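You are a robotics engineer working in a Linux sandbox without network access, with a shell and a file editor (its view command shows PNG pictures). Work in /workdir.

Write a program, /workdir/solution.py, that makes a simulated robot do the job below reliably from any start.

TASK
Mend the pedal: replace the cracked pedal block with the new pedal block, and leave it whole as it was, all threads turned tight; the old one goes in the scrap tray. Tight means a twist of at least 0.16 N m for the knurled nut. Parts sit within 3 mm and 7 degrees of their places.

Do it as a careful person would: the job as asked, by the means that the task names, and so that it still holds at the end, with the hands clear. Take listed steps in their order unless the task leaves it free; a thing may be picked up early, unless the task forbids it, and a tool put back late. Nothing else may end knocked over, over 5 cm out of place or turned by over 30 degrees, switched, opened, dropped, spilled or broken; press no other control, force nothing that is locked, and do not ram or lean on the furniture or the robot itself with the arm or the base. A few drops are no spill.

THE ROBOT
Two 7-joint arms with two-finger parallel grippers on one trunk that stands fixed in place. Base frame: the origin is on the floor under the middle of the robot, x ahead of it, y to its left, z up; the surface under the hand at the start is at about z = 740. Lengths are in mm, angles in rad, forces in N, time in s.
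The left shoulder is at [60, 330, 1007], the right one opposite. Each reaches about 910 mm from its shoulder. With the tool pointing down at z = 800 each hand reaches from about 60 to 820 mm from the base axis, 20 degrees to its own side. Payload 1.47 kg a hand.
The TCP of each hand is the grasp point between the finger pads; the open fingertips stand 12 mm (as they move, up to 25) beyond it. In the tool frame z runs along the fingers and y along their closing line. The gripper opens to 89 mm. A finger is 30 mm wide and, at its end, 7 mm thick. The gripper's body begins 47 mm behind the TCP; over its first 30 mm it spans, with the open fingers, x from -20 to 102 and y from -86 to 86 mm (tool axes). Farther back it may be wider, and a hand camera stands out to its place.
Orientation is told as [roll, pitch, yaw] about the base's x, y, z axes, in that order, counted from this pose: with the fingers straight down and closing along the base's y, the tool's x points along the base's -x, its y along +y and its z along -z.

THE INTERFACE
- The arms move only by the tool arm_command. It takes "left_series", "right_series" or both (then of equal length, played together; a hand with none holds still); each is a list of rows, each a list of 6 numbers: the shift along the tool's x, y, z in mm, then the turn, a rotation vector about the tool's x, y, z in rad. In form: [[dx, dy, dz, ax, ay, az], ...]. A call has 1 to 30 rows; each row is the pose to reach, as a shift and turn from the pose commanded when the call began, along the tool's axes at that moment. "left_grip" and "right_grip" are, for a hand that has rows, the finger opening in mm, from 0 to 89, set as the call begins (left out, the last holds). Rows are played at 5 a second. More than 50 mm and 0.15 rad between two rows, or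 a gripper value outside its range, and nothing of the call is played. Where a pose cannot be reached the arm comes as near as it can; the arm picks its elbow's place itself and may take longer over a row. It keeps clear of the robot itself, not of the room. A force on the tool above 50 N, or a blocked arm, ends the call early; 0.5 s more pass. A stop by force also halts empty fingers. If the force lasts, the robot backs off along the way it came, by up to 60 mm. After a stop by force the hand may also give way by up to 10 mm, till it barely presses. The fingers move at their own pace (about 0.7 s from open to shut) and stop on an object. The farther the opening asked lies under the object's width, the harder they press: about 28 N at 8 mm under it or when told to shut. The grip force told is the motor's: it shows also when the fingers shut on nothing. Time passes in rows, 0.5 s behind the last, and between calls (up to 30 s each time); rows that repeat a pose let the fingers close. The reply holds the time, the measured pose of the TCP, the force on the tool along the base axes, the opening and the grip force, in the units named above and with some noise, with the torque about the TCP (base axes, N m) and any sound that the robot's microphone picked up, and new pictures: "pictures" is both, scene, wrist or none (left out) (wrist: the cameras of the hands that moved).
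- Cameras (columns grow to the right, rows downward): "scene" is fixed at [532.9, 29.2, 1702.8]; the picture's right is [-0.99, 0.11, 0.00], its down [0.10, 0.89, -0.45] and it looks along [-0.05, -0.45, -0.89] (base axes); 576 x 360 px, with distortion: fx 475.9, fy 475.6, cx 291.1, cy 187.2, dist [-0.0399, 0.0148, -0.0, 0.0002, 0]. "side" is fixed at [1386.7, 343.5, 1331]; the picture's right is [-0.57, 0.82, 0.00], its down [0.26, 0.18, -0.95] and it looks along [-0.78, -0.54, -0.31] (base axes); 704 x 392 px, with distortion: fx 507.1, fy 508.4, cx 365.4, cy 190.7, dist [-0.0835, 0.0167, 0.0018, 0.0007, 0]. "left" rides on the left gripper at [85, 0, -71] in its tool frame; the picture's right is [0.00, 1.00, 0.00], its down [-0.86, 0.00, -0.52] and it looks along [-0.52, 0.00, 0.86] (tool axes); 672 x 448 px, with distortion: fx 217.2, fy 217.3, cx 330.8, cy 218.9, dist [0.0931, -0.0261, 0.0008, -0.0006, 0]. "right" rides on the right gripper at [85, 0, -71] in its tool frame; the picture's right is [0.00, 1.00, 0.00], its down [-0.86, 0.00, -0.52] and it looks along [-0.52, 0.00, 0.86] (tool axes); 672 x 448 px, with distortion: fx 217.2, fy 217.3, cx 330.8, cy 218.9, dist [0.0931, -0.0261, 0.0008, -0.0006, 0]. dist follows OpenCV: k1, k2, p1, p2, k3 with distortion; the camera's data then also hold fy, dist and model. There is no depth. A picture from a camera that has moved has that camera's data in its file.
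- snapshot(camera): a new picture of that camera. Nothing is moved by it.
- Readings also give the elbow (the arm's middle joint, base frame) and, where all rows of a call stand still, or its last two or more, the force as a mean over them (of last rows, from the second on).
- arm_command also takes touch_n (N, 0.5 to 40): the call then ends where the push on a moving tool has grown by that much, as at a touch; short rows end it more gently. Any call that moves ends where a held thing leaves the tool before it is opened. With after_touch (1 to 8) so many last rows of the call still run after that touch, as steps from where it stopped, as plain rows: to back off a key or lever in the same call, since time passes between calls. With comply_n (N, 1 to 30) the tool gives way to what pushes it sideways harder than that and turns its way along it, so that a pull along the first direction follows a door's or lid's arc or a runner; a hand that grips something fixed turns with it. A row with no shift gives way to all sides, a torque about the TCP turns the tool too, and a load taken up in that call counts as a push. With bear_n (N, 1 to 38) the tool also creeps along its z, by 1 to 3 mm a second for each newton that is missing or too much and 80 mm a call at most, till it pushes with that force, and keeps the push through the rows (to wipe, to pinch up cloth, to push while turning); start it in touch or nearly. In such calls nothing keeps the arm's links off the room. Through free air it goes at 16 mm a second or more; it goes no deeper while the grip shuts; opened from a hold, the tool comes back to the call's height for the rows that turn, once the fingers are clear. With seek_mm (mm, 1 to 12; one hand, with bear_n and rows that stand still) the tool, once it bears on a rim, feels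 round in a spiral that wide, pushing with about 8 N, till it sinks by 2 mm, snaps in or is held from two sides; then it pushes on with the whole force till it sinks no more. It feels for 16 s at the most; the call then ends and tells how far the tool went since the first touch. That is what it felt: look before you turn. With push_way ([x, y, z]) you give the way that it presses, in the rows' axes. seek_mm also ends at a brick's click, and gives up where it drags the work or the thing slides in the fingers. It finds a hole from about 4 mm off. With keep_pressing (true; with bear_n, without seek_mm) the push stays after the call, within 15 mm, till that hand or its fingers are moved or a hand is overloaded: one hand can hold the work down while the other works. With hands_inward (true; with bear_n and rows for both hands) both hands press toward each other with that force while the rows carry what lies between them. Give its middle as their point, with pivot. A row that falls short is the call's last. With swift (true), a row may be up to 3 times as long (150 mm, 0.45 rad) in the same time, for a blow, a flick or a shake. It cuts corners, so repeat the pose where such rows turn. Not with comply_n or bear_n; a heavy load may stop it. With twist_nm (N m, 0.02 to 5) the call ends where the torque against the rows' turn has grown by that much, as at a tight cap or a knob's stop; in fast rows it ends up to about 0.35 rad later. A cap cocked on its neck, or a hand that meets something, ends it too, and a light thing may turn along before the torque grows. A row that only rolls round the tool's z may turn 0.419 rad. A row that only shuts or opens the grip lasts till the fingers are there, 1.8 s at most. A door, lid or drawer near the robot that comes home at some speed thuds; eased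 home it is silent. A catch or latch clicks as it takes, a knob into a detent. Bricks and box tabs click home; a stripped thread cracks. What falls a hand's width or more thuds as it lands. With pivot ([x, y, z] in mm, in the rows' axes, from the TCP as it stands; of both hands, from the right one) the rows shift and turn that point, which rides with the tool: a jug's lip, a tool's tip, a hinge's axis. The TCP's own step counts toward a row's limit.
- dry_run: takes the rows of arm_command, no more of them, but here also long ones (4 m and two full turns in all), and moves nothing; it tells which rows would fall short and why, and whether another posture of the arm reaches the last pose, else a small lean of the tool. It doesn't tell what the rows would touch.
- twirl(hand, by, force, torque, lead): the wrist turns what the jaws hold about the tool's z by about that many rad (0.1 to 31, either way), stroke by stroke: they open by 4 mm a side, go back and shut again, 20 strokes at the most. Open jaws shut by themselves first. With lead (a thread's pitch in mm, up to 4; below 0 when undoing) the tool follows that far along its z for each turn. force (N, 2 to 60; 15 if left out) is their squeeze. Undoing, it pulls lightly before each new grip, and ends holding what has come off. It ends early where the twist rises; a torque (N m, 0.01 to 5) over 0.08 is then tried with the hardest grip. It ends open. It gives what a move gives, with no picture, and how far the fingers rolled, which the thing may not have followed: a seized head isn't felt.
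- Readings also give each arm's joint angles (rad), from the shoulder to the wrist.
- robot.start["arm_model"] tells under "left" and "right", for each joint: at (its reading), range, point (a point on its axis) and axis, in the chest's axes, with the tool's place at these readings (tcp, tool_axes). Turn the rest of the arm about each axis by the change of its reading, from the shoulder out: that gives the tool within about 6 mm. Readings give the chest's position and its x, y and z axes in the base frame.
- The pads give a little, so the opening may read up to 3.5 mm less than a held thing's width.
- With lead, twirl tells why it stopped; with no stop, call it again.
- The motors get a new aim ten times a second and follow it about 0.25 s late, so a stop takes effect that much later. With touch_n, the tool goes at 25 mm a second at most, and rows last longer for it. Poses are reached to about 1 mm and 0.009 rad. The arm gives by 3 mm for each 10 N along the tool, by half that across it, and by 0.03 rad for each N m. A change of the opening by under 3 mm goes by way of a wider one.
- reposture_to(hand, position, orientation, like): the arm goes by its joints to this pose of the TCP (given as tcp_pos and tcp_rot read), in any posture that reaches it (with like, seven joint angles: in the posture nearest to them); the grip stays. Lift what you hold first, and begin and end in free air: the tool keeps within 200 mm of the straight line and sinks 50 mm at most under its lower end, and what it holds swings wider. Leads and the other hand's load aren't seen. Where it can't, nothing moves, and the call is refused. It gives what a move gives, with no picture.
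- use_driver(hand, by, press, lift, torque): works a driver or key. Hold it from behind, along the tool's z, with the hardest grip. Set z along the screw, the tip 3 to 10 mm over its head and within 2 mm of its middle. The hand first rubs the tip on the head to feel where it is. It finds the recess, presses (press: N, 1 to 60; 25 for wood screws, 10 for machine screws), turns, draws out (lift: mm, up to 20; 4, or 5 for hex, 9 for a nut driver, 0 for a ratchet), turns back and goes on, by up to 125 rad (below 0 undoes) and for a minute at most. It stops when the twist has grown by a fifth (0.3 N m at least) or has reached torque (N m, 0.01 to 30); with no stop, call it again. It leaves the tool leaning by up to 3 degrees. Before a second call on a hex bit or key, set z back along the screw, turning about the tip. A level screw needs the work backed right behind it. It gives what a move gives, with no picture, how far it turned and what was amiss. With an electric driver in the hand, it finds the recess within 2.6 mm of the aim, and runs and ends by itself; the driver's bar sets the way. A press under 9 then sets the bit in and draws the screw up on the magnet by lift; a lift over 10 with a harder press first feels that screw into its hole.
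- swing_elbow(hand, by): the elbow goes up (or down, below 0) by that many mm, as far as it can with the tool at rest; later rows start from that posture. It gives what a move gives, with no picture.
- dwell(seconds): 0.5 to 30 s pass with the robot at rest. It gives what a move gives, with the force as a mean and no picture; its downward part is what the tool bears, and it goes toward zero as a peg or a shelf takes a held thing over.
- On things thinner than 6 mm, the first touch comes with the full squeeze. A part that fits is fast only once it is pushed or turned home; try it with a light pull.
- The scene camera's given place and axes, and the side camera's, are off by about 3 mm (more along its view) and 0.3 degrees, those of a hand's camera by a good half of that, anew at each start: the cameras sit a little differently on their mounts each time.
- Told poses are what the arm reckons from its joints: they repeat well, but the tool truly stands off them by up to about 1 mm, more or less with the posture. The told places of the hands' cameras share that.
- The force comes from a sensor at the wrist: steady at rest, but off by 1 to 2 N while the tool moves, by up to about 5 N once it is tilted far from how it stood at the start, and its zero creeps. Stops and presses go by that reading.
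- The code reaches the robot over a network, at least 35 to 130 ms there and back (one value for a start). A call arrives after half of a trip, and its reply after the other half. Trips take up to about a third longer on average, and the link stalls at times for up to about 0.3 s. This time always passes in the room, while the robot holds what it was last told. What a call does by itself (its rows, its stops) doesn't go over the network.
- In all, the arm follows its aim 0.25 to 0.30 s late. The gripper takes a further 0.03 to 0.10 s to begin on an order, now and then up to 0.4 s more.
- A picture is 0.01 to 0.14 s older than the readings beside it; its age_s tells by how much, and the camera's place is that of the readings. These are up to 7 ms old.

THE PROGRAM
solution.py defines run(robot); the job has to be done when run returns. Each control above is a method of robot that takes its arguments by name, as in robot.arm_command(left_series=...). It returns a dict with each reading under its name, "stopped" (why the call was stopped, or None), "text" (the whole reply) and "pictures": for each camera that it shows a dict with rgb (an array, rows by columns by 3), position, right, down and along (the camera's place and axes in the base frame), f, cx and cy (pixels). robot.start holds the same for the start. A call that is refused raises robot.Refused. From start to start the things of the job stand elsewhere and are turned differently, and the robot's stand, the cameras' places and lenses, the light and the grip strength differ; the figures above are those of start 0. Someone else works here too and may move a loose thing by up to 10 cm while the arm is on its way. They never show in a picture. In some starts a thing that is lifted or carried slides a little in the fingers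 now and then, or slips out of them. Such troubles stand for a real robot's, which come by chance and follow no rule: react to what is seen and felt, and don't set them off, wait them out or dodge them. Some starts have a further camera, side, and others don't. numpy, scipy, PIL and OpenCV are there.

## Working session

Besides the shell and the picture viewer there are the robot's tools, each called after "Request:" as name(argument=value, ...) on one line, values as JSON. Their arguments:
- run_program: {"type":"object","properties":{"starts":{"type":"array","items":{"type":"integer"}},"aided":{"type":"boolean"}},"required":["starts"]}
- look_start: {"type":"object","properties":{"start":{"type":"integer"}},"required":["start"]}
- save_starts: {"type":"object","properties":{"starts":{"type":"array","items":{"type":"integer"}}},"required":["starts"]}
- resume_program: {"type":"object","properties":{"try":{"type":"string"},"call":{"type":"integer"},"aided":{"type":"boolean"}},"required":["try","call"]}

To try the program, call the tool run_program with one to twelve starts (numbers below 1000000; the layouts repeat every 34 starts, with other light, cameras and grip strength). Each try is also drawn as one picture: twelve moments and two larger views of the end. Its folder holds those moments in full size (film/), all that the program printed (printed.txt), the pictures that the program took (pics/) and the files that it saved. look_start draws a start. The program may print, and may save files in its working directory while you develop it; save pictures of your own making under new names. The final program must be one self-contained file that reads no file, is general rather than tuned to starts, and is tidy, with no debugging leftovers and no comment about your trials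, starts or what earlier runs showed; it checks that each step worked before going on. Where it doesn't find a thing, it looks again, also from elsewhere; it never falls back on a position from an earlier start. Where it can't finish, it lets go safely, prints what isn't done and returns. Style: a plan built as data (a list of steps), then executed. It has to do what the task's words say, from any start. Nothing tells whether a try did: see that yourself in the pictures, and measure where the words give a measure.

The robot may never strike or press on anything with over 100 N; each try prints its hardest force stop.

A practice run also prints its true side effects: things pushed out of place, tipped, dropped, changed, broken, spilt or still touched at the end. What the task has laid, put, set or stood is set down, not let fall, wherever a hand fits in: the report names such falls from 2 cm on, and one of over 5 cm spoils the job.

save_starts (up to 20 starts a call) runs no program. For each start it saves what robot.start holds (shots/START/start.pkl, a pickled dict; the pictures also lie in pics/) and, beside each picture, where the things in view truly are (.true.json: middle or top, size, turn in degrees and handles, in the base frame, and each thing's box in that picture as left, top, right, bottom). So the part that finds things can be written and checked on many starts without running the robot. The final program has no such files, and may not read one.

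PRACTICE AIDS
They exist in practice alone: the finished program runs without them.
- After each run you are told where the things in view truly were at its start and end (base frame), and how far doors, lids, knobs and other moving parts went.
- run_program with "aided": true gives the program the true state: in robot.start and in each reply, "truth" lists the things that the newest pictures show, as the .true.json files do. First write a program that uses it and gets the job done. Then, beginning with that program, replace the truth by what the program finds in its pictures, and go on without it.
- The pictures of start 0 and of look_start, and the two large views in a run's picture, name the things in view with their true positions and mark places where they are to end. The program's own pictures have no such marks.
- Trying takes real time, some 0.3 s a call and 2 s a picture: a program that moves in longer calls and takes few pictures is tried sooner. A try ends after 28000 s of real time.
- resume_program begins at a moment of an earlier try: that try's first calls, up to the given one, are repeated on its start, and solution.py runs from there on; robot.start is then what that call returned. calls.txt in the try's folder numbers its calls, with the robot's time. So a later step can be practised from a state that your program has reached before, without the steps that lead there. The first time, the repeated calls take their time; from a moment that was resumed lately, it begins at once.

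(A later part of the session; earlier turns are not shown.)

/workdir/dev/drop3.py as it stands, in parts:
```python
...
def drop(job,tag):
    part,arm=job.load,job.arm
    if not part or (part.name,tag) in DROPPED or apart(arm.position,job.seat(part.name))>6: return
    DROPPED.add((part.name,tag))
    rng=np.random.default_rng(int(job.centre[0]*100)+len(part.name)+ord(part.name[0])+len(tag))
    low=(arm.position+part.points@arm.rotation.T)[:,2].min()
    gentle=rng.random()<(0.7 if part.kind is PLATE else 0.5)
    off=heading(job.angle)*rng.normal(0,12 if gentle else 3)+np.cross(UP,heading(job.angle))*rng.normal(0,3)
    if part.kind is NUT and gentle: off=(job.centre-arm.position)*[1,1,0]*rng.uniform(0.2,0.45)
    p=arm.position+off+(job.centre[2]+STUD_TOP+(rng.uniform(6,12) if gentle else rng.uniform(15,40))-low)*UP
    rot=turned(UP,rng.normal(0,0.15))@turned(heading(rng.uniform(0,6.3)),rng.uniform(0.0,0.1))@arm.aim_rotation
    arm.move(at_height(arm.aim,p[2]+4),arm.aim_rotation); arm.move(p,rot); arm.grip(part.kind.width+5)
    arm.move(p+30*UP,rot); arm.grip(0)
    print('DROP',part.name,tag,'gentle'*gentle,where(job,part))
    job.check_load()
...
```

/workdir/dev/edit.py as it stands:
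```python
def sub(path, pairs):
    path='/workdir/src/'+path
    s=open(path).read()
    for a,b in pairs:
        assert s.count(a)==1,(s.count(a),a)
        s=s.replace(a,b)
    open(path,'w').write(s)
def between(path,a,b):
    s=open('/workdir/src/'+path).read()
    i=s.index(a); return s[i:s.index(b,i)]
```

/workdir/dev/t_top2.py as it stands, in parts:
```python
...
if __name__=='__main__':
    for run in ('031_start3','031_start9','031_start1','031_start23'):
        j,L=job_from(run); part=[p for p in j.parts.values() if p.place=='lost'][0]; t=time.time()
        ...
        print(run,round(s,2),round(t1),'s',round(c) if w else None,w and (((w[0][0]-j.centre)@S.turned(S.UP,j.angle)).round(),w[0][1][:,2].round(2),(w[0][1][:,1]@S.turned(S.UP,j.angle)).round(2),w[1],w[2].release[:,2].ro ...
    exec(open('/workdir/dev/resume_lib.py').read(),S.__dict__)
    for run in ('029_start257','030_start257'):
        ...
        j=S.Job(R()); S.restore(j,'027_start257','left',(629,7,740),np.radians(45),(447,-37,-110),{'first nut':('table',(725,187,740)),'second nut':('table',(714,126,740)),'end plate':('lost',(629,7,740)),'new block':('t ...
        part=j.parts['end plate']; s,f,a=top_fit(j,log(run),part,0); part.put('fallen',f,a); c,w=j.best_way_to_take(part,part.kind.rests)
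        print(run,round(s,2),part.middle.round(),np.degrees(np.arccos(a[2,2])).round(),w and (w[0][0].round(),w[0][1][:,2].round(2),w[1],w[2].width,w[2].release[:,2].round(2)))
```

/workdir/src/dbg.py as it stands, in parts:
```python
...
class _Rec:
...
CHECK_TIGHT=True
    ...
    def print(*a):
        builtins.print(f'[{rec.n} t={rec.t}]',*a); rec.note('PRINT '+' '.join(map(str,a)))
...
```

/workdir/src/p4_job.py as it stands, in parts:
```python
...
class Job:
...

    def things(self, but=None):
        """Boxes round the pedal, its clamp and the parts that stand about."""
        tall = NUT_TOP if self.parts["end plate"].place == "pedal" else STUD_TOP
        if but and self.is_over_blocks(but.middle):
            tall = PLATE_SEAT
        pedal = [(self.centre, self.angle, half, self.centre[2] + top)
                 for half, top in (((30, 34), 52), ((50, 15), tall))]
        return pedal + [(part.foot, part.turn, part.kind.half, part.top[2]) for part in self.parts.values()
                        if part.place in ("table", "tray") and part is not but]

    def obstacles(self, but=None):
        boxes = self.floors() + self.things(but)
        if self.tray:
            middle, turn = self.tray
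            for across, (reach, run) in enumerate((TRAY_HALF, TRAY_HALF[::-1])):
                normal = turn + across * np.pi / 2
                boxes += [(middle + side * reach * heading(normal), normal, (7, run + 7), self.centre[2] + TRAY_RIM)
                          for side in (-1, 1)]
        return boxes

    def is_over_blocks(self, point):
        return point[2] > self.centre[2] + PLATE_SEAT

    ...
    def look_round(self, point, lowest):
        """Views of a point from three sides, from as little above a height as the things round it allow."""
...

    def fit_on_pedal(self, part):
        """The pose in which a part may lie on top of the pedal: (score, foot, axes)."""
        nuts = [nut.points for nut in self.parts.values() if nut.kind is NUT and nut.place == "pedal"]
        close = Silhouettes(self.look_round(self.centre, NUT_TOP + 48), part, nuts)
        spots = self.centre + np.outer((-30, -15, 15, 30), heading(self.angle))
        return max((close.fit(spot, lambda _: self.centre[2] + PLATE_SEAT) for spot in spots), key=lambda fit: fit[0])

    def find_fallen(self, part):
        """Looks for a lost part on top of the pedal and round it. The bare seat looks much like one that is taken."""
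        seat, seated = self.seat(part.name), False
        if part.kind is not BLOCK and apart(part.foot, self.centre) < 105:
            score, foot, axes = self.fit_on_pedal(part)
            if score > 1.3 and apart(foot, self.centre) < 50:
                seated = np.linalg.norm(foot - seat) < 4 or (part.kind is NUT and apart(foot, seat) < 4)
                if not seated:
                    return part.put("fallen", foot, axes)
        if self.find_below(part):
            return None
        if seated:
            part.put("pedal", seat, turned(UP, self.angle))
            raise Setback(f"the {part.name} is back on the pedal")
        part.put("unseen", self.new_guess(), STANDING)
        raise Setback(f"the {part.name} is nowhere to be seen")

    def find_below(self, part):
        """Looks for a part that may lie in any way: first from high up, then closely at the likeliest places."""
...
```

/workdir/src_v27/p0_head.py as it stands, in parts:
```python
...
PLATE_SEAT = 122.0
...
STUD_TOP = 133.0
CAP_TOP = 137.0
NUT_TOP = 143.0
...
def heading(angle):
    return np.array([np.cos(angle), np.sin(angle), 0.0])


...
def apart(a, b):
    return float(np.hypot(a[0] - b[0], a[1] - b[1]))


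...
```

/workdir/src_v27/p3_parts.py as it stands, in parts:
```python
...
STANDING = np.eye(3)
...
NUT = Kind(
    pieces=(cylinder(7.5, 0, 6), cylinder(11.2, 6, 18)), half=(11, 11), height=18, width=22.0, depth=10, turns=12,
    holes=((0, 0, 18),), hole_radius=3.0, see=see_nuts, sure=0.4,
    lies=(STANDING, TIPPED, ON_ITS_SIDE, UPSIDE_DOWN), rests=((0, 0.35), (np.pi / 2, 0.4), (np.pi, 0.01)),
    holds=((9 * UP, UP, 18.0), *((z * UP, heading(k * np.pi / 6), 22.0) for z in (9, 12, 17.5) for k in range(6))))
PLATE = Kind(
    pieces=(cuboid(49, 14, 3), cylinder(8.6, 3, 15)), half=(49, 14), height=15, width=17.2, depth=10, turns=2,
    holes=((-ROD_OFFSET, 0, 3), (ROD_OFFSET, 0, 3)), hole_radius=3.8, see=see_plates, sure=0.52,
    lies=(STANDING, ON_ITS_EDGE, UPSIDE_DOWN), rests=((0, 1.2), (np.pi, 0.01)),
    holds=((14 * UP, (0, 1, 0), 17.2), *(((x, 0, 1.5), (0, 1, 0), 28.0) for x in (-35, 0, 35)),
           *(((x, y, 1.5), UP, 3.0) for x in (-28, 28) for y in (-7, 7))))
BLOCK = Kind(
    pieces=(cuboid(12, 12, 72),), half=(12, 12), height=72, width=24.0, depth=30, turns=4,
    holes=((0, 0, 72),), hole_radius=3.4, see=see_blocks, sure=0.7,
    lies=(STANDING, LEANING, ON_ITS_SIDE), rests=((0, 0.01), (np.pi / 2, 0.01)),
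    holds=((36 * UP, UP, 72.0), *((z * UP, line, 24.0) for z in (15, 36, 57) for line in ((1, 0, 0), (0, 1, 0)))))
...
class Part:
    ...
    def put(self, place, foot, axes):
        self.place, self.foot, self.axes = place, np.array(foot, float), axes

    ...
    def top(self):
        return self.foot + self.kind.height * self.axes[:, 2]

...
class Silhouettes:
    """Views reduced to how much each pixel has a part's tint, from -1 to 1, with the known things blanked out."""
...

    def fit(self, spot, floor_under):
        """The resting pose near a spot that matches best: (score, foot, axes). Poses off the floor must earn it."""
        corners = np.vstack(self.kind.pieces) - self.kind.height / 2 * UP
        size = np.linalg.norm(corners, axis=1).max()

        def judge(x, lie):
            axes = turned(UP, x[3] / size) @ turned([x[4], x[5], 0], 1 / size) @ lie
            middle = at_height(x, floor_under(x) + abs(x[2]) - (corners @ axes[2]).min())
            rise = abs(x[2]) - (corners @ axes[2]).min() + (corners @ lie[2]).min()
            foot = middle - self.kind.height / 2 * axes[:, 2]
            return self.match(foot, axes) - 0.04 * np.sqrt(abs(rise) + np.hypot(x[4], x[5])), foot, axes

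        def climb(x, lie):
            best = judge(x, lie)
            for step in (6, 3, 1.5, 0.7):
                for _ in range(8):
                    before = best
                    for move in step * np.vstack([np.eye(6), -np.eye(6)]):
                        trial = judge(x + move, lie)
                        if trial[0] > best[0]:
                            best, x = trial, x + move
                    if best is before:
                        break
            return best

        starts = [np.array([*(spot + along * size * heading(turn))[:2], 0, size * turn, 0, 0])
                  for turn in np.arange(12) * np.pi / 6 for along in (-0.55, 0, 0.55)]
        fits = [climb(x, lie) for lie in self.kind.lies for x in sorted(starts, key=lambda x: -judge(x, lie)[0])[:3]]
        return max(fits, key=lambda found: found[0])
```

View /tmp/v.png

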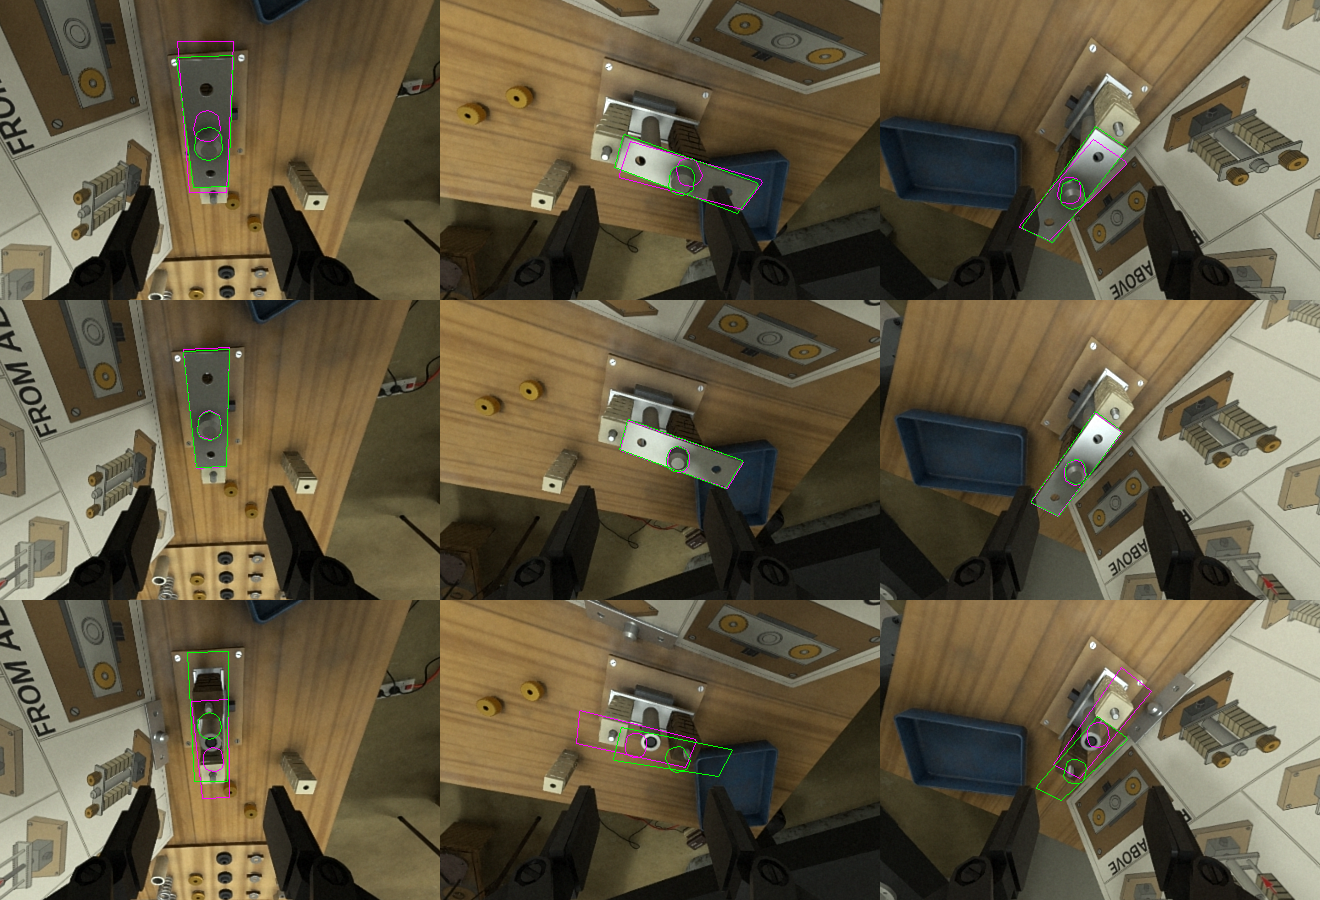

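```bash
cd /workdir; cat > /tmp/e.py <<'EOF'
import sys; sys.path.insert(0,'/workdir/dev')
from edit import sub, between
sub('p4_job.py',[
(between('p4_job.py','    def things(self, but=None):','    def obstacles('),
'''    def pedal_boxes(self, on_top):
        """Boxes round the pedal and its clamp or, for work on its top, only round what rises above the blocks."""
        covered = self.parts["end plate"].place == "pedal"
        boxes = [(self.centre, (30, 34), 52), (self.centre, (50, 15), NUT_TOP if covered else STUD_TOP)]
        if on_top:
            boxes = [(self.centre, (9, 9), CAP_TOP)] * covered
            boxes += [(self.seat(nut.name), *(((11, 11), NUT_TOP) if nut.place == "pedal" else ((4, 4), STUD_TOP)))
                      for nut in self.parts.values() if nut.kind is NUT]
        return [(middle, self.angle, half, self.centre[2] + top) for middle, half, top in boxes]

    def things(self, but=None):
        """Boxes round the pedal and the parts that stand about."""
        standing = [(part.foot, part.turn, part.kind.half, part.top[2]) for part in self.parts.values()
                    if part.place in ("table", "tray") and part is not but]
        return self.pedal_boxes(but and self.is_over_blocks(but.middle)) + standing

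'''),
(between('p4_job.py','    def fit_on_pedal(self, part):','        if self.find_below(part):'),
'''    def fit_on_pedal(self, part):
        """The pose in which a part may lie on top of the pedal, where the plate can't turn over: score, foot, axes."""
        nuts = [nut for nut in self.parts.values() if nut.kind is NUT and nut.place == "pedal"]
        views = self.look_round(self.centre, NUT_TOP + 35 + part.kind.half[0])
        close = Silhouettes(views, part, [nut.points for nut in nuts])
        lies = [STANDING] if part.kind is PLATE else part.kind.lies
        fits = [close.fit(self.centre + along * heading(self.angle), lambda _: self.centre[2] + PLATE_SEAT, lies)
                for along in (-30, -15, 15, 30)]
        return max(fits, key=lambda fit: fit[0] * all(apart(fit[1], nut.foot) > 15 for nut in nuts))

    def find_fallen(self, part):
        """Looks for a lost part on top of the pedal and round it. The bare seat looks much like one that is taken."""
        seat, seated = self.seat(part.name), False
        if part.kind is not BLOCK and apart(part.foot, self.centre) < 105:
            score, foot, axes = self.fit_on_pedal(part)
            if score > part.sure - 0.1 and apart(foot, self.centre) < 50:
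                seated = np.linalg.norm(foot - seat) < 4 or (part.kind is NUT and apart(foot, seat) < 4)
                if not seated:
                    return part.put("fallen", foot, axes)
'''),
('''        return max(fits, key=lambda fit: fit[0] * all(apart(fit[1], nut.foot) > 15 for nut in nuts))
''','''        return max(((score * all(apart(foot, nut.foot) > 15 for nut in nuts), foot, axes) for score, foot, axes in fits),
                   key=lambda fit: fit[0])
'''),
])
sub('p3_parts.py',[
('def fit(self, spot, floor_under):','def fit(self, spot, floor_under, lies=None):'),
('''        fits = [climb(x, lie) for lie in self.kind.lies for x in sorted(starts, key=lambda x: -judge(x, lie)[0])[:3]]
''','''        fits = [climb(x, lie) for lie in lies or self.kind.lies
                for x in sorted(starts, key=lambda x: -judge(x, lie)[0])[:3]]
'''),
])
EOF
python /tmp/e.py; cd dev; sed -i "s/for run in ('031_start3','031_start9','031_start1','031_start23'):/for run in ('031_start3','031_start9','031_start1','031_start23','031_start0','031_start2','031_start10','031_start5'):/; s/log(run),part,0)/log(run),part,3)/" t_top2.py; python t_top2.py
```

```text
031_start3 1.65 6 s 206 (array([ 23.,  -9., 162.]), array([-0.33,  0.13, -0.94]), array([-0.92, -0.39,  0.  ]), 38.0, array([-0.2 ,  0.08, -0.98]))
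031_start9 1.72 6 s 143 (array([ 22.,   4., 151.]), array([-0.09, -0.15, -0.98]), array([ 0.25, -0.97,  0.  ]), 38.0, array([ 0.08,  0.13, -0.99]))
031_start1 1.61 6 s 147 (array([ 28.,   2., 163.]), array([-0.18, -0.3 , -0.94]), array([ 0.25, -0.97,  0.  ]), 38.0, array([-0.17, -0.3 , -0.94]))
031_start23 1.79 5 s 135 (array([-22.,   2., 155.]), array([ 0.07,  0.06, -1.  ]), array([-0.05, -1.  ,  0.  ]), 38.0, array([-0.29, -0.27, -0.92]))
031_start0 0.21 5 s 320 (array([  4.,  -3., 153.]), array([ 0.34,  0.11, -0.94]), array([-0.3 ,  0.95,  0.  ]), 38.0, array([-0.77, -0.24, -0.6 ]))
031_start2 0.25 5 s 153 (array([ 40., -16., 157.]), array([-0.32, -0.4 , -0.86]), array([-0.64, -0.77,  0.  ]), 38.0, array([ 0.2 ,  0.24, -0.95]))
031_start10 0.21 5 s 217 (array([ 36.,  -9., 153.]), array([-0.16, -0.31, -0.94]), array([-0.45, -0.89,  0.  ]), 38.0, array([ 0.4 ,  0.79, -0.46]))
031_start5 0.2 6 s 858 (array([ 31.,  -3., 150.]), array([ 0.,  0., -1.]), array([-0.45, -0.89,  0.  ]), 38.0, array([ 0.,  0., -1.]))
029_start257 1.06 [612. -10. 879.] 10.0 (array([613.,  -9., 902.]), array([ 0.,  0., -1.]), 33.2, 17.2, array([ 0.12,  0.12, -0.99]))
030_start257 0.54 [637.  16. 870.] 0.0 (array([637.,  16., 893.]), array([ 0.,  0., -1.]), 33.2, 17.2, array([ 0.,  0., -1.]))
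```

```bash
cd /workdir; sed -i 's/gentle=rng.random()<(0.7 if part.kind is PLATE else 0.5)/gentle=rng.random()<(0.7 if part.kind is PLATE else 0.35)/' dev/drop3.py; cat > dev/build3.sh <<'EOF'
cd /workdir; cat src/p?_*.py dev/drop3.py src/dbg.py | sed "s/^CHECK_TIGHT=True/CHECK_TIGHT=False/; s/builtins.print(f'\[{rec.n} t={rec.t}\]',\*a);/builtins.print(rec.n,*[str(x).split(': ')[-1][:70] for x in a]);/" > solution.py; python -m py_compile solution.py
EOF
sh dev/build3.sh
```

```text
(no output)
```

Request:
run_program(starts=[3,9,1,4,0,2,23,10], aided=true)

```text
start 3: the program ran to its end; ended at 608 s after 342 calls; force stops 0; side effects: pedal block is still touched; picture: runs/032_start3/film.png
truly, at the start (base frame, mm): pedal block middle [582.0, 101.0, 826.0], turned -135.0 degrees; pedal block middle [669.0, 305.0, 776.0], turned 89.0 degrees; pedal barrel middle [559.0, 78.0, 825.0], turned -135.0 degrees; pedal end plate middle [559.0, 78.0, 870.0], turned -135.0 degrees; knurled nut middle [582.0, 101.0, 874.0], turned -135.0 degrees; knurled nut middle [535.0, 54.0, 874.0], turned -135.0 degrees; cracked pedal block middle [535.0, 54.0, 826.0], turned -135.0 degrees; scrap tray top [383.0, 27.0, 744.0], turned -161.0 degrees; scrap tray middle [383.0, 27.0, 755.0], turned -161.0 degrees; leaflet middle [721.0, -29.0, 873.0], turned -132.0 degrees; saddle wing nut middle [687.0, 399.0, 760.0], turned -45.0 degrees; saddle washer middle [732.0, 354.0, 758.0], turned -135.0 degrees
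truly, at the end (base frame, mm): pedal block middle [582.0, 101.0, 826.0], turned -135.0 degrees; pedal block middle [669.0, 305.0, 796.0], turned 89.0 degrees; pedal barrel middle [559.0, 78.0, 825.0], turned -135.0 degrees; pedal end plate middle [627.0, 65.0, 748.0], turned -136.0 degrees; knurled nut middle [641.0, 185.0, 749.0], turned -1.0 degrees; knurled nut middle [716.0, 198.0, 749.0], turned -154.0 degrees; cracked pedal block middle [377.0, 29.0, 756.0], turned 175.0 degrees; scrap tray top [383.0, 27.0, 744.0], turned -161.0 degrees; saddle washer middle [732.0, 354.0, 758.0], turned -135.0 degrees; saddle wing nut middle [687.0, 399.0, 760.0], turned -45.0 degrees; rubber pad middle [776.0, 310.0, 755.0], turned -135.0 degrees; saddle washer middle [777.0, 400.0, 758.0], turned -135.0 degrees; saddle wing nut middle [733.0, 444.0, 760.0], turned -45.0 degrees; rubber pad middle [822.0, 355.0, 755.0], turned -135.0 degrees; spring cup middle [866.0, 310.0, 754.0], turned -135.0 degrees; saddle washer middle [822.0, 445.0, 758.0], turned -135.0 degrees
48 DROP first nut off gentle [([21, -2, 136], 36)]
48 the first nut has left the fingers
57 TOP 1.68 [21, -1, 137] 46
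57 FOUND first nut fallen tilt 46 ('knurled', 36, [0, 0, 1])
103 FOUND first nut table tilt 0 ('knurled', 0, [-1, -1, 0])
134 DROP second nut off gentle [([-19, -2, 134], 0)]
134 the second nut has left the fingers
143 TOP 1.79 [-19, -1, 133] 0
143 FOUND second nut fallen tilt 0 ('knurled', 0, [-1, 0, -1])
150 the second nut has left the fingers
160 TOP 1.78 [-19, -2, 134] 0
160 FOUND second nut fallen tilt 0 ('knurled', 0, [-1, -1, 0])
167 the second nut has left the fingers
176 TOP 1.78 [-21, -3, 135] 9
176 FOUND second nut fallen tilt 9 ('knurled', 8, [-1, 0, 0])
218 FOUND second nut table tilt 0 ('knurled', 0, [-1, -1, 0])
231 DROP end plate off gentle [([40, -57, 8], 0)]
231 the end plate has left the fingers
236 the fingers missed the end plate
246 TOP 0.57 [32, -5, 130] 0
267 FOUND end plate table tilt 0 ('pedal e', 0, [-1, 0, -1])
279 DROP cracked block off  [([-115, -39, 12], 90)]
279 the cracked block has left the fingers
284 the fingers missed the cracked block
311 FOUND cracked block fallen tilt 90 ('cracked', 90, [1, 0, 0])
.py", line 1846, in _dropping_bring
    _bring(job,part,yaw); drop(job,'on')
    ~~~~~~^^^^^^^^^^^^^^
  File "solution.py", line 1932, in _bring
    _bo(job,part,yaw); keep=job.arm.reading
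    ~~~^^^^^^^^^^^^^^
RecursionError: maximum recursion depth exceeded

start 9: the program ran to its end; ended at 2243 s after 1316 calls; force stops 0; side effects: pedal block worn on the floor; pedal block is still touched; pedal block worn was dropped, not set down; picture: runs/032_start9/film.png
truly, at the start (base frame, mm): pedal block middle [617.0, 66.0, 826.0], turned -135.0 degrees; pedal block middle [625.0, 185.0, 776.0], turned 146.0 degrees; pedal barrel middle [594.0, 42.0, 825.0], turned -135.0 degrees; pedal end plate middle [594.0, 42.0, 870.0], turned -135.0 degrees; knurled nut middle [617.0, 66.0, 874.0], turned -135.0 degrees; knurled nut middle [571.0, 19.0, 874.0], turned -135.0 degrees; cracked pedal block middle [571.0, 19.0, 826.0], turned -135.0 degrees; scrap tray top [427.0, -10.0, 744.0], turned -162.0 degrees; scrap tray middle [427.0, -10.0, 755.0], turned -162.0 degrees
truly, at the end (base frame, mm): pedal block middle [618.0, 66.0, 826.0], turned -135.0 degrees; pedal block middle [625.0, 186.0, 796.0], turned 147.0 degrees; pedal barrel middle [594.0, 42.0, 825.0], turned -135.0 degrees; pedal end plate middle [501.0, 143.0, 748.0], turned -117.0 degrees; knurled nut middle [674.0, 165.0, 749.0], turned 154.0 degrees; knurled nut middle [713.0, 152.0, 749.0], turned 44.0 degrees; cracked pedal block middle [1175.0, 249.0, 12.0], turned 135.0 degrees; scrap tray top [427.0, -10.0, 744.0], turned -162.0 degrees; saddle washer middle [767.0, 319.0, 758.0], turned -135.0 degrees; saddle wing nut middle [723.0, 363.0, 760.0], turned -45.0 degrees; rubber pad middle [812.0, 274.0, 755.0], turned -135.0 degrees; saddle washer middle [812.0, 364.0, 758.0], turned -135.0 degrees; saddle wing nut middle [768.0, 409.0, 760.0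], turned -45.0 degrees; leaflet middle [731.0, -80.0, 873.0], turned -142.0 degrees; rubber pad middle [857.0, 320.0, 755.0], turned -135.0 degrees; nose spacer middle [901.0, 185.0, 771.0], turned -135.0 degrees
48 DROP first nut off  [([189, 73, 10], 180)]
48 the first nut has left the fingers
54 the fingers missed the first nut
64 TOP 0.21 [38, 2, 133] 90
91 FOUND first nut fallen tilt 180 ('knurled', 180, [0, 0, 1])
100 the first nut has left the fingers
128 FOUND first nut fallen tilt 180 None
141 the first nut has left the fingers
168 FOUND first nut fallen tilt 90 ('knurled', 90, [-2, -1, 0])
211 FOUND first nut fallen tilt 90 ('knurled', 90, [0, -1, 0])
220 the first nut has left the fingers
221 GONE take off the first nut
251 DROP second nut off gentle [([143, 30, 10], 180), ([-22, 1, 136], 9)]
251 the second nut has left the fingers
260 TOP 1.79 [-22, 2, 134] 0
260 FOUND second nut fallen tilt 0 ('knurled', 9, [0, 1, -2])
302 FOUND second nut table tilt 0 ('knurled', 0, [-1, -1, -1])
315 DROP end plate off gentle [([25, 166, 10], 121)]
315 the end plate has left the fingers
320 the fingers missed the end plate
330 TOP 0.57 [11, 1, 130] 0
356 FOUND end plate fallen tilt 121 ('pedal e', 121, [0, 0, 2])
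401 FOUND end plate table tilt 0 ('pedal e', 0, [0, 1, -1])
414 DROP cracked block off gentle [([557, -265, -727], 90)]
414 the cracked block has left the fingers
632 the cracked block is nowhere to be seen
834 the cracked block is nowhere to be seen
1102 the cracked block is nowhere to be seen
1304 the cracked block is nowhere to be seen
1306 GONE put the cracked block in the scrap tray
.py", line 1846, in _dropping_bring
    _bring(job,part,yaw); drop(job,'on')
    ~~~~~~^^^^^^^^^^^^^^
  File "solution.py", line 1932, in _bring
    _bo(job,part,yaw); keep=job.arm.reading
    ~~~^^^^^^^^^^^^^^
RecursionError: maximum recursion depth exceeded

start 1: the program ran to its end; ended at 1054 s after 600 calls; force stops 0; side effects: pedal block is still touched; pedal block worn was dropped, not set down; picture: runs/032_start1/film.png
truly, at the start (base frame, mm): pedal block middle [653.0, 101.0, 826.0], turned -135.0 degrees; pedal block middle [742.0, 115.0, 776.0], turned 160.0 degrees; pedal barrel middle [629.0, 78.0, 825.0], turned -135.0 degrees; pedal end plate middle [629.0, 78.0, 870.0], turned -135.0 degrees; knurled nut middle [653.0, 101.0, 874.0], turned -135.0 degrees; knurled nut middle [606.0, 54.0, 874.0], turned -135.0 degrees; cracked pedal block middle [606.0, 54.0, 826.0], turned -135.0 degrees; scrap tray top [543.0, 172.0, 744.0], turned 146.0 degrees; scrap tray middle [543.0, 172.0, 755.0], turned 146.0 degrees
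truly, at the end (base frame, mm): pedal block middle [653.0, 101.0, 826.0], turned -135.0 degrees; pedal block middle [742.0, 115.0, 794.0], turned 164.0 degrees; pedal barrel middle [629.0, 78.0, 825.0], turned -135.0 degrees; pedal end plate middle [691.0, 279.0, 748.0], turned 88.0 degrees; knurled nut middle [726.0, 186.0, 749.0], turned -114.0 degrees; knurled nut middle [581.0, -41.0, 749.0], turned -99.0 degrees; cracked pedal block middle [565.0, 86.0, 762.0], turned -34.0 degrees; scrap tray top [540.0, 175.0, 744.0], turned 146.0 degrees; leaflet middle [748.0, -76.0, 873.0], turned -136.0 degrees; scrap tray middle [540.0, 175.0, 755.0], turned 146.0 degrees; nose spacer middle [936.0, 221.0, 771.0], turned -135.0 degrees; rubber pad middle [847.0, 310.0, 755.0], turned -135.0 degrees; saddle washer middle [803.0, 354.0, 758.0], turned -135.0 degrees; spring cup middle [937.0, 310.0, 754.0], turned -135.0 degrees; coil spring middle [981.0, 266.0, 769.0], turned -135.0 degrees; saddle wing nut middle [758.0, 399.0, 760.0], turned -45.0 degrees
48 DROP first nut off gentle [([88, -77, 10], 90)]
48 the first nut has left the fingers
57 TOP 0.19 [40, -5, 133] 90
84 FOUND first nut fallen tilt 90 ('knurled', 90, [-1, 2, 1])
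126 FOUND first nut fallen tilt 90 ('knurled', 90, [0, 1, 1])
172 FOUND first nut table tilt 0 ('knurled', 0, [1, 1, 1])
203 DROP second nut off  [([-24, 4, 134], 10)]
203 the second nut has left the fingers
207 the fingers don't get down round the second nut
217 TOP 1.77 [-23, 5, 133] 0
217 FOUND second nut fallen tilt 0 ('knurled', 10, [0, 1, -1])
257 FOUND second nut table tilt 0 ('knurled', 0, [0, 1, 1])
270 DROP end plate off gentle [([-17, 133, 11], 180)]
270 the end plate has left the fingers
275 the fingers missed the end plate
285 TOP 0.52 [12, -1, 130] 0
311 FOUND end plate fallen tilt 180 ('pedal e', 180, [1, 1, 2])
353 FOUND end plate fallen tilt 180 None
398 FOUND end plate table tilt 0 ('pedal e', 0, [0, 1, 0])
411 DROP cracked block off gentle [([-41, 51, 21], 93)]
411 the cracked block has left the fingers
416 the fingers missed the cracked block
542 FOUND cracked block fallen tilt 63 ('cracked', 93, [0, 2, 6])
543 the hand has no way to the cracked block
565 FOUND cracked block fallen tilt 63 ('cracked', 93, [1, 4, 6])
566 the hand has no way to the cracked block
588 FOUND cracked block fallen tilt 63 ('cracked', 93, [1, 4, 6])
589 the hand has no way to the cracked block
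590 GONE put the cracked block in the scrap tray
.py", line 1846, in _dropping_bring
    _bring(job,part,yaw); drop(job,'on')
    ~~~~~~^^^^^^^^^^^^^^
  File "solution.py", line 1932, in _bring
    _bo(job,part,yaw); keep=job.arm.reading
    ~~~^^^^^^^^^^^^^^
RecursionError: maximum recursion depth exceeded

start 4: the program ran to its end; ended at 748 s after 444 calls; force stops 0; side effects: pedal block is still touched; picture: runs/032_start4/film.png
truly, at the start (base frame, mm): pedal block middle [653.0, 30.0, 826.0], turned -135.0 degrees; pedal block middle [610.0, 155.0, 776.0], turned 20.0 degrees; pedal barrel middle [629.0, 7.0, 825.0], turned -135.0 degrees; pedal end plate middle [629.0, 7.0, 870.0], turned -135.0 degrees; knurled nut middle [653.0, 30.0, 874.0], turned -135.0 degrees; knurled nut middle [606.0, -16.0, 874.0], turned -135.0 degrees; cracked pedal block middle [606.0, -16.0, 826.0], turned -135.0 degrees; scrap tray top [470.0, -74.0, 744.0], turned 38.0 degrees; scrap tray middle [470.0, -74.0, 755.0], turned 38.0 degrees
truly, at the end (base frame, mm): pedal block middle [653.0, 30.0, 826.0], turned -135.0 degrees; pedal block middle [609.0, 155.0, 797.0], turned 20.0 degrees; pedal barrel middle [629.0, 7.0, 825.0], turned -135.0 degrees; pedal end plate middle [480.0, 89.0, 748.0], turned -74.0 degrees; knurled nut middle [613.0, -100.0, 751.0], turned -26.0 degrees; knurled nut middle [712.0, 128.0, 749.0], turned -3.0 degrees; cracked pedal block middle [470.0, -75.0, 756.0], turned -111.0 degrees; scrap tray top [470.0, -74.0, 744.0], turned 38.0 degrees; saddle wing nut middle [758.0, 328.0, 760.0], turned -45.0 degrees; saddle washer middle [803.0, 284.0, 758.0], turned -135.0 degrees; rubber pad middle [847.0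, 239.0, 755.0], turned -135.0 degrees; scrap tray middle [470.0, -74.0, 755.0], turned 38.0 degrees; saddle wing nut middle [803.0, 373.0, 760.0], turned -45.0 degrees; saddle washer middle [848.0, 329.0, 758.0], turned -135.0 degrees; leaflet middle [736.0, -144.0, 873.0], turned -141.0 degrees; rubber pad middle [892.0, 284.0, 755.0], turned -135.0 degrees
48 DROP first nut off  [([-73, -68, 10], 90)]
48 the first nut has left the fingers
54 the fingers missed the first nut
64 TOP 0.19 [40, -5, 133] 90
88 FOUND first nut fallen tilt 90 ('knurled', 90, [2, 0, 1])
98 DRAG 30.0 -0.89 [([-73, -68, 10], 90)] [([-82, -63, 10], 54)]
98 the first nut lay where the fingers couldn't get round it
109 TOP 0.19 [40, -5, 133] 90
133 FOUND first nut fallen tilt 90 ('knurled', 54, [2, 0, 1])
143 DRAG 20.0 -0.89 [([-82, -63, 10], 54)] [([-82, -63, 10], 54)]
143 the first nut lay where the fingers couldn't get round it
169 FOUND first nut fallen tilt 90 ('knurled', 54, [2, 0, 1])
179 DRAG 20.0 -0.89 [([-82, -63, 10], 54)] [([-87, -63, 10], 54)]
179 the first nut lay where the fingers couldn't get round it
181 GONE take off the first nut
211 DROP second nut off gentle [([-87, -63, 10], 54), ([-22, 0, 134], 10)]
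211 the second nut has left the fingers
220 TOP 1.69 [-21, 0, 134] 0
220 FOUND second nut fallen tilt 0 ('knurled', 10, [1, 0, 0])
262 FOUND second nut table tilt 0 ('knurled', 0, [1, -1, 1])
275 DROP end plate off gentle [([-46, 165, 7], 0)]
275 the end plate has left the fingers
285 TOP 0.59 [9, 1, 130] 0
311 FOUND end plate table tilt 0 ('pedal e', 0, [1, -1, 0])
324 DROP cracked block off gentle [([-91, 152, 16], 90)]
324 the cracked block has left the fingers
350 FOUND cracked block fallen tilt 90 ('cracked', 90, [-3, -2, -4])
355 the fingers don't get down round the cracked block
383 FOUND cracked block fallen tilt 90 ('cracked', 90, [-2, -2, -4])
388 the fingers don't get down round the cracked block
416 FOUND cracked block fallen tilt 90 ('cracked', 90, [-2, -3, -4])
.py", line 1846, in _dropping_bring
    _bring(job,part,yaw); drop(job,'on')
    ~~~~~~^^^^^^^^^^^^^^
  File "solution.py", line 1932, in _bring
    _bo(job,part,yaw); keep=job.arm.reading
    ~~~^^^^^^^^^^^^^^
RecursionError: maximum recursion depth exceeded

start 0: the program ran to its end; ended at 616 s after 363 calls; force stops 0; side effects: pedal block is still touched; pedal block worn was dropped, not set down; picture: runs/032_start0/film.png
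truly, at the start (base frame, mm): pedal block middle [533.0, -440.0, 826.0], turned 180.0 degrees; pedal block middle [667.0, -391.0, 776.0], turned -19.0 degrees; pedal barrel middle [500.0, -440.0, 825.0], turned -180.0 degrees; pedal end plate middle [500.0, -440.0, 870.0], turned 180.0 degrees; knurled nut middle [533.0, -440.0, 874.0], turned -180.0 degrees; knurled nut middle [467.0, -440.0, 874.0], turned -180.0 degrees; cracked pedal block middle [467.0, -440.0, 826.0], turned 180.0 degrees; scrap tray top [352.0, -359.0, 744.0], turned -176.0 degrees; leaflet middle [508.0, -618.0, 873.0], turned 176.0 degrees; scrap tray middle [352.0, -359.0, 755.0], turned -176.0 degrees
truly, at the end (base frame, mm): pedal block middle [533.0, -440.0, 826.0], turned 180.0 degrees; pedal block middle [667.0, -391.0, 796.0], turned -19.0 degrees; pedal barrel middle [500.0, -440.0, 825.0], turned -180.0 degrees; pedal end plate middle [524.0, -308.0, 748.0], turned -88.0 degrees; knurled nut middle [634.0, -475.0, 749.0], turned 180.0 degrees; knurled nut middle [492.0, -503.0, 749.0], turned -145.0 degrees; cracked pedal block middle [422.0, -388.0, 752.0], turned -75.0 degrees; scrap tray top [350.0, -359.0, 744.0], turned -177.0 degrees; saddle washer middle [818.0, -367.0, 758.0], turned -180.0 degrees; rubber pad middle [818.0, -430.0, 755.0], turned 180.0 degrees; saddle wing nut middle [818.0, -304.0, 760.0], turned -90.0 degrees; saddle washer middle [882.0, -367.0, 758.0], turned -180.0 degrees; nose spacer middle [818.0, -556.0, 771.0], turned -180.0 degrees; rubber pad middle [882.0, -430.0, 755.0], turned 180.0 degrees; saddle wing nut middle [882.0, -304.0, 760.0], turned -90.0 degrees; spring cup middle [882.0, -493.0, 754.0], turned 180.0 degrees
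47 DROP first nut off gentle [([22, 5, 135], 9)]
47 the first nut has left the fingers
56 TOP 1.71 [21, 6, 134] 0
56 FOUND first nut fallen tilt 0 ('knurled', 9, [-1, 1, -1])
96 FOUND first nut table tilt 0 ('knurled', 0, [0, 1, 0])
125 DROP second nut off  [([-8, -63, 9], 180)]
125 the second nut has left the fingers
131 the fingers missed the second nut
141 TOP 0.22 [10, -1, 133] 90
162 FOUND second nut fallen tilt 180 ('knurled', 180, [0, 1, 0])
163 the hand has no way to the second nut
173 TOP 0.21 [10, -1, 133] 90
194 FOUND second nut fallen tilt 180 ('knurled', 180, [0, 1, 0])
195 the hand has no way to the second nut
205 TOP 0.21 [10, -1, 133] 90
226 FOUND second nut fallen tilt 180 ('knurled', 180, [1, 1, 0])
227 the hand has no way to the second nut
229 GONE take off the second nut
241 DROP end plate off  [([0, 0, 130], 0)]
241 the end plate has left the fingers
266 DROP cracked block off  [([-78, 52, 12], 90)]
266 the cracked block has left the fingers
271 the fingers missed the cracked block
295 FOUND cracked block fallen tilt 90 ('cracked', 90, [2, 1, 0])
296 the hand has no way to the cracked block
321 FOUND cracked block fallen tilt 90 ('cracked', 90, [1, 1, 0])
322 the hand has no way to the cracked block
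350 FOUND cracked block fallen tilt 90 ('cracked', 90, [1, 1, 0])
351 the hand has no way to the cracked block
353 GONE put the cracked block in the scrap tray
.py", line 1846, in _dropping_bring
    _bring(job,part,yaw); drop(job,'on')
    ~~~~~~^^^^^^^^^^^^^^
  File "solution.py", line 1932, in _bring
    _bo(job,part,yaw); keep=job.arm.reading
    ~~~^^^^^^^^^^^^^^
RecursionError: maximum recursion depth exceeded

start 2: the program ran to its end; ended at 758 s after 414 calls; force stops 0; side effects: pedal block is still touched; picture: runs/032_start2/film.png
truly, at the start (base frame, mm): pedal block middle [440.0, 483.0, 826.0], turned -90.0 degrees; pedal block middle [469.0, 633.0, 776.0], turned -67.0 degrees; pedal barrel middle [440.0, 450.0, 825.0], turned -90.0 degrees; pedal end plate middle [440.0, 450.0, 870.0], turned -90.0 degrees; knurled nut middle [440.0, 483.0, 874.0], turned -90.0 degrees; knurled nut middle [440.0, 417.0, 874.0], turned -90.0 degrees; cracked pedal block middle [440.0, 417.0, 826.0], turned -90.0 degrees; scrap tray top [344.0, 316.0, 744.0], turned 74.0 degrees; leaflet middle [615.0, 471.0, 873.0], turned -90.0 degrees; scrap tray middle [344.0, 316.0, 755.0], turned 74.0 degrees
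truly, at the end (base frame, mm): pedal block middle [440.0, 483.0, 826.0], turned -90.0 degrees; pedal block middle [469.0, 633.0, 797.0], turned -68.0 degrees; pedal barrel middle [440.0, 450.0, 825.0], turned -90.0 degrees; pedal end plate middle [395.0, 660.0, 749.0], turned 151.0 degrees; knurled nut middle [416.0, 583.0, 749.0], turned -83.0 degrees; knurled nut middle [477.0, 572.0, 749.0], turned 58.0 degrees; cracked pedal block middle [348.0, 312.0, 756.0], turned -108.0 degrees; scrap tray top [344.0, 316.0, 744.0], turned 74.0 degrees; rubber pad middle [430.0, 768.0, 755.0], turned -90.0 degrees; nose spacer middle [556.0, 768.0, 771.0], turned -90.0 degrees; saddle washer middle [367.0, 768.0, 758.0], turned -90.0 degrees; spring cup middle [493.0, 832.0, 754.0], turned -90.0 degrees; leaflet middle [615.0, 471.0, 873.0], turned -90.0 degrees; rubber pad middle [430.0, 832.0, 755.0], turned -90.0 degrees; saddle wing nut middle [304.0, 768.0, 760.0], turned 0.0 degrees; coil spring middle [556.0, 832.0, 769.0], turned -90.0 degrees
46 DROP first nut off  [([181, 109, 10], 90)]
46 the first nut has left the fingers
52 the fingers missed the first nut
62 TOP 0.25 [26, -5, 134] 49
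98 FOUND first nut fallen tilt 90 ('knurled', 90, [0, 1, 2])
145 FOUND first nut table tilt 0 ('knurled', 0, [0, 1, 2])
177 DROP second nut off  [([-34, 0, 138], 0)]
177 the second nut has left the fingers
213 DROP end plate off  [([-3, 4, 134], 8)]
213 the end plate has left the fingers
216 the fingers don't get down round the end plate
226 TOP 1.36 [-2, 3, 136] 7
226 FOUND end plate fallen tilt 7 ('pedal e', 8, [0, 1, 2])
238 nothing is felt under the end plate
243 nothing is felt under the end plate
249 nothing is felt under the end plate
254 nothing is felt under the end plate
260 nothing is felt under the end plate
266 nothing is felt under the end plate
268 the end plate has left the fingers
269 GONE take off the end plate
281 DROP cracked block off  [([-168, -1, 10], 90)]
281 the cracked block has left the fingers
286 the fingers missed the cracked block
313 FOUND cracked block fallen tilt 63 ('cracked', 90, [-4, 11, 17])
321 DRAG 50.0 -1.0 [([-168, -1, 10], 90)] [([-168, -1, 10], 90)]
321 the cracked block lay where the fingers couldn't get round it
349 FOUND cracked block fallen tilt 63 ('cracked', 90, [-3, 12, 17])
357 DRAG 50.0 -1.0 [([-168, -1, 10], 90)] [([-168, -1, 10], 90)]
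357 the cracked block lay where the fingers couldn't get round it
385 FOUND cracked block fallen tilt 90 ('cracked', 90, [2, 2, 2])
.py", line 1846, in _dropping_bring
    _bring(job,part,yaw); drop(job,'on')
    ~~~~~~^^^^^^^^^^^^^^
  File "solution.py", line 1932, in _bring
    _bo(job,part,yaw); keep=job.arm.reading
    ~~~^^^^^^^^^^^^^^
RecursionError: maximum recursion depth exceeded

start 23: the program ran to its end; ended at 886 s after 493 calls; force stops 0; side effects: pedal block is still touched; picture: runs/032_start23/film.png
truly, at the start (base frame, mm): pedal block middle [688.0, 66.0, 826.0], turned -135.0 degrees; pedal block middle [781.0, 79.0, 776.0], turned 104.0 degrees; pedal barrel middle [665.0, 42.0, 825.0], turned -135.0 degrees; pedal end plate middle [665.0, 42.0, 870.0], turned -135.0 degrees; knurled nut middle [688.0, 66.0, 874.0], turned -135.0 degrees; knurled nut middle [641.0, 19.0, 874.0], turned -135.0 degrees; cracked pedal block middle [641.0, 19.0, 826.0], turned -135.0 degrees; scrap tray top [596.0, 115.0, 744.0], turned 133.0 degrees; scrap tray middle [596.0, 115.0, 755.0], turned 133.0 degrees
truly, at the end (base frame, mm): pedal block middle [688.0, 66.0, 826.0], turned -135.0 degrees; pedal block middle [545.0, -42.0, 796.0], turned 145.0 degrees; pedal barrel middle [665.0, 42.0, 825.0], turned -135.0 degrees; pedal end plate middle [725.0, 233.0, 748.0], turned 171.0 degrees; knurled nut middle [603.0, -78.0, 749.0], turned -84.0 degrees; knurled nut middle [532.0, -102.0, 749.0], turned -35.0 degrees; cracked pedal block middle [629.0, 119.0, 756.0], turned 139.0 degrees; scrap tray top [596.0, 115.0, 744.0], turned 133.0 degrees; scrap tray middle [596.0, 115.0, 755.0], turned 133.0 degrees; leaflet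 middle [795.0, -113.0, 873.0], turned -134.0 degrees
48 DROP first nut off  [([129, 81, 10], 180)]
48 the first nut has left the fingers
54 the fingers missed the first nut
64 TOP 0.23 [38, 2, 133] 90
91 FOUND first nut fallen tilt 180 ('knurled', 180, [0, 0, 0])
135 FOUND first nut fallen tilt 90 ('knurled', 90, [0, 0, -1])
182 FOUND first nut table tilt 0 ('knurled', 0, [-1, -1, -1])
213 DROP second nut off gentle [([-22, 0, 136], 10)]
213 the second nut has left the fingers
222 TOP 1.79 [-21, 0, 134] 0
222 FOUND second nut fallen tilt 0 ('knurled', 10, [0, 1, -2])
263 FOUND second nut table tilt 0 ('knurled', 0, [0, 1, -1])
276 DROP end plate off gentle [([-119, -87, 10], 121)]
276 the end plate has left the fingers
286 TOP 0.64 [11, 1, 130] 0
312 FOUND end plate fallen tilt 121 ('pedal e', 121, [1, 1, 1])
356 FOUND end plate table tilt 0 ('pedal e', 0, [0, 1, -1])
369 DROP cracked block off gentle [([29, 79, 17], 90)]
369 the cracked block has left the fingers
374 the fingers missed the cracked block
401 FOUND cracked block fallen tilt 90 ('cracked', 90, [0, -1, -1])
402 the hand has no way to the cracked block
430 FOUND cracked block fallen tilt 90 ('cracked', 90, [-1, 0, -1])
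431 the hand has no way to the cracked block
459 FOUND cracked block fallen tilt 90 ('cracked', 90, [0, 0, -1])
460 the hand has no way to the cracked block
462 GONE put the cracked block in the scrap tray
.py", line 1846, in _dropping_bring
    _bring(job,part,yaw); drop(job,'on')
    ~~~~~~^^^^^^^^^^^^^^
  File "solution.py", line 1932, in _bring
    _bo(job,part,yaw); keep=job.arm.reading
    ~~~^^^^^^^^^^^^^^
RecursionError: maximum recursion depth exceeded

start 10: the program ran to its end; ended at 919 s after 510 calls; force stops 1, the hardest at 50 N; side effects: pedal block is still touched; pedal block worn was dropped, not set down; picture: runs/032_start10/film.png
truly, at the start (base frame, mm): pedal block middle [540.0, 533.0, 826.0], turned -90.0 degrees; pedal block middle [550.0, 644.0, 776.0], turned 150.0 degrees; pedal barrel middle [540.0, 500.0, 825.0], turned -90.0 degrees; pedal end plate middle [540.0, 500.0, 870.0], turned -90.0 degrees; knurled nut middle [540.0, 533.0, 874.0], turned -90.0 degrees; knurled nut middle [540.0, 467.0, 874.0], turned -90.0 degrees; cracked pedal block middle [540.0, 467.0, 826.0], turned -90.0 degrees; scrap tray top [442.0, 355.0, 744.0], turned -102.0 degrees; scrap tray middle [442.0, 355.0, 755.0], turned -102.0 degrees; leaflet middle [726.0, 523.0, 873.0], turned -96.0 degrees
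truly, at the end (base frame, mm): pedal block middle [540.0, 533.0, 826.0], turned -90.0 degrees; pedal block middle [550.0, 643.0, 796.0], turned 150.0 degrees; pedal barrel middle [540.0, 500.0, 825.0], turned -90.0 degrees; pedal end plate middle [447.0, 575.0, 748.0], turned -95.0 degrees; knurled nut middle [552.0, 728.0, 749.0], turned -179.0 degrees; knurled nut middle [478.0, 620.0, 749.0], turned 108.0 degrees; cracked pedal block middle [631.0, 506.0, 778.0], turned 177.0 degrees; scrap tray top [442.0, 354.0, 744.0], turned -102.0 degrees; rubber pad middle [530.0, 818.0, 755.0], turned -90.0 degrees; saddle washer middle [467.0, 818.0, 758.0], turned -90.0 degrees; leaflet middle [726.0, 523.0, 873.0], turned -96.0 degrees; nose spacer middle [656.0, 818.0, 771.0], turned -90.0 degrees; spring cup middle [593.0, 882.0, 754.0], turned -90.0 degrees; coil spring middle [656.0, 882.0, 769.0], turned -90.0 degrees; scrap tray middle [442.0, 354.0, 755.0], turned -102.0 degrees; saddle washer middle [467.0, 946.0, 758.0], turned -90.0 degrees
49 DROP first nut off  [([40, -61, 8], 0)]
49 the first nut has left the fingers
55 the fingers missed the first nut
65 TOP 0.20 [31, 5, 133] 90
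87 FOUND first nut fallen tilt 0 ('knurled', 0, [0, -1, 1])
95 DRAG 70.0 -0.89 [([40, -61, 8], 0)] [([91, -64, 8], 0)]
95 the first nut lay where the fingers couldn't get round it
124 FOUND first nut fallen tilt 0 ('knurled', 0, [-1, 0, 1])
165 FOUND first nut table tilt 0 ('knurled', 0, [-1, 0, 1])
194 DROP second nut off  [([-33, 77, 8], 180)]
194 the second nut has left the fingers
200 the fingers missed the second nut
210 TOP 0.18 [28, 4, 133] 90
237 FOUND second nut fallen tilt 180 ('knurled', 180, [-1, -1, 1])
281 FOUND second nut fallen tilt 90 ('knurled', 90, [0, 1, 1])
326 FOUND second nut table tilt 0 ('knurled', 0, [-1, 0, 1])
339 DROP end plate off  [([-2, -4, 135], 8)]
339 the end plate has left the fingers
342 the fingers don't get down round the end plate
352 TOP 1.24 [-1, -4, 135] 7
352 FOUND end plate fallen tilt 7 ('pedal e', 8, [0, 0, 0])
363 nothing is felt under the end plate
368 nothing is felt under the end plate
373 nothing is felt under the end plate
379 nothing is felt under the end plate
385 nothing is felt under the end plate
391 nothing is felt under the end plate
397 nothing is felt under the end plate
402 nothing is felt under the end plate
402 GONE take off the end plate
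404 the end plate has left the fingers
415 DROP cracked block off  [([6, -91, 37], 146)]
415 the cracked block has left the fingers
420 the fingers missed the cracked block
444 FOUND cracked block fallen tilt 37 ('cracked', 146, [-1, 0, -1])
445 the hand has no way to the cracked block
470 FOUND cracked block fallen tilt 36 ('cracked', 146, [-1, 1, 1])
471 the hand has no way to the cracked block
496 FOUND cracked block fallen tilt 36 ('cracked', 146, [-1, 1, 1])
497 the hand has no way to the cracked block
499 GONE put the cracked block in the scrap tray
.py", line 1846, in _dropping_bring
    _bring(job,part,yaw); drop(job,'on')
    ~~~~~~^^^^^^^^^^^^^^
  File "solution.py", line 1932, in _bring
    _bo(job,part,yaw); keep=job.arm.reading
    ~~~^^^^^^^^^^^^^^
RecursionError: maximum recursion depth exceeded
```

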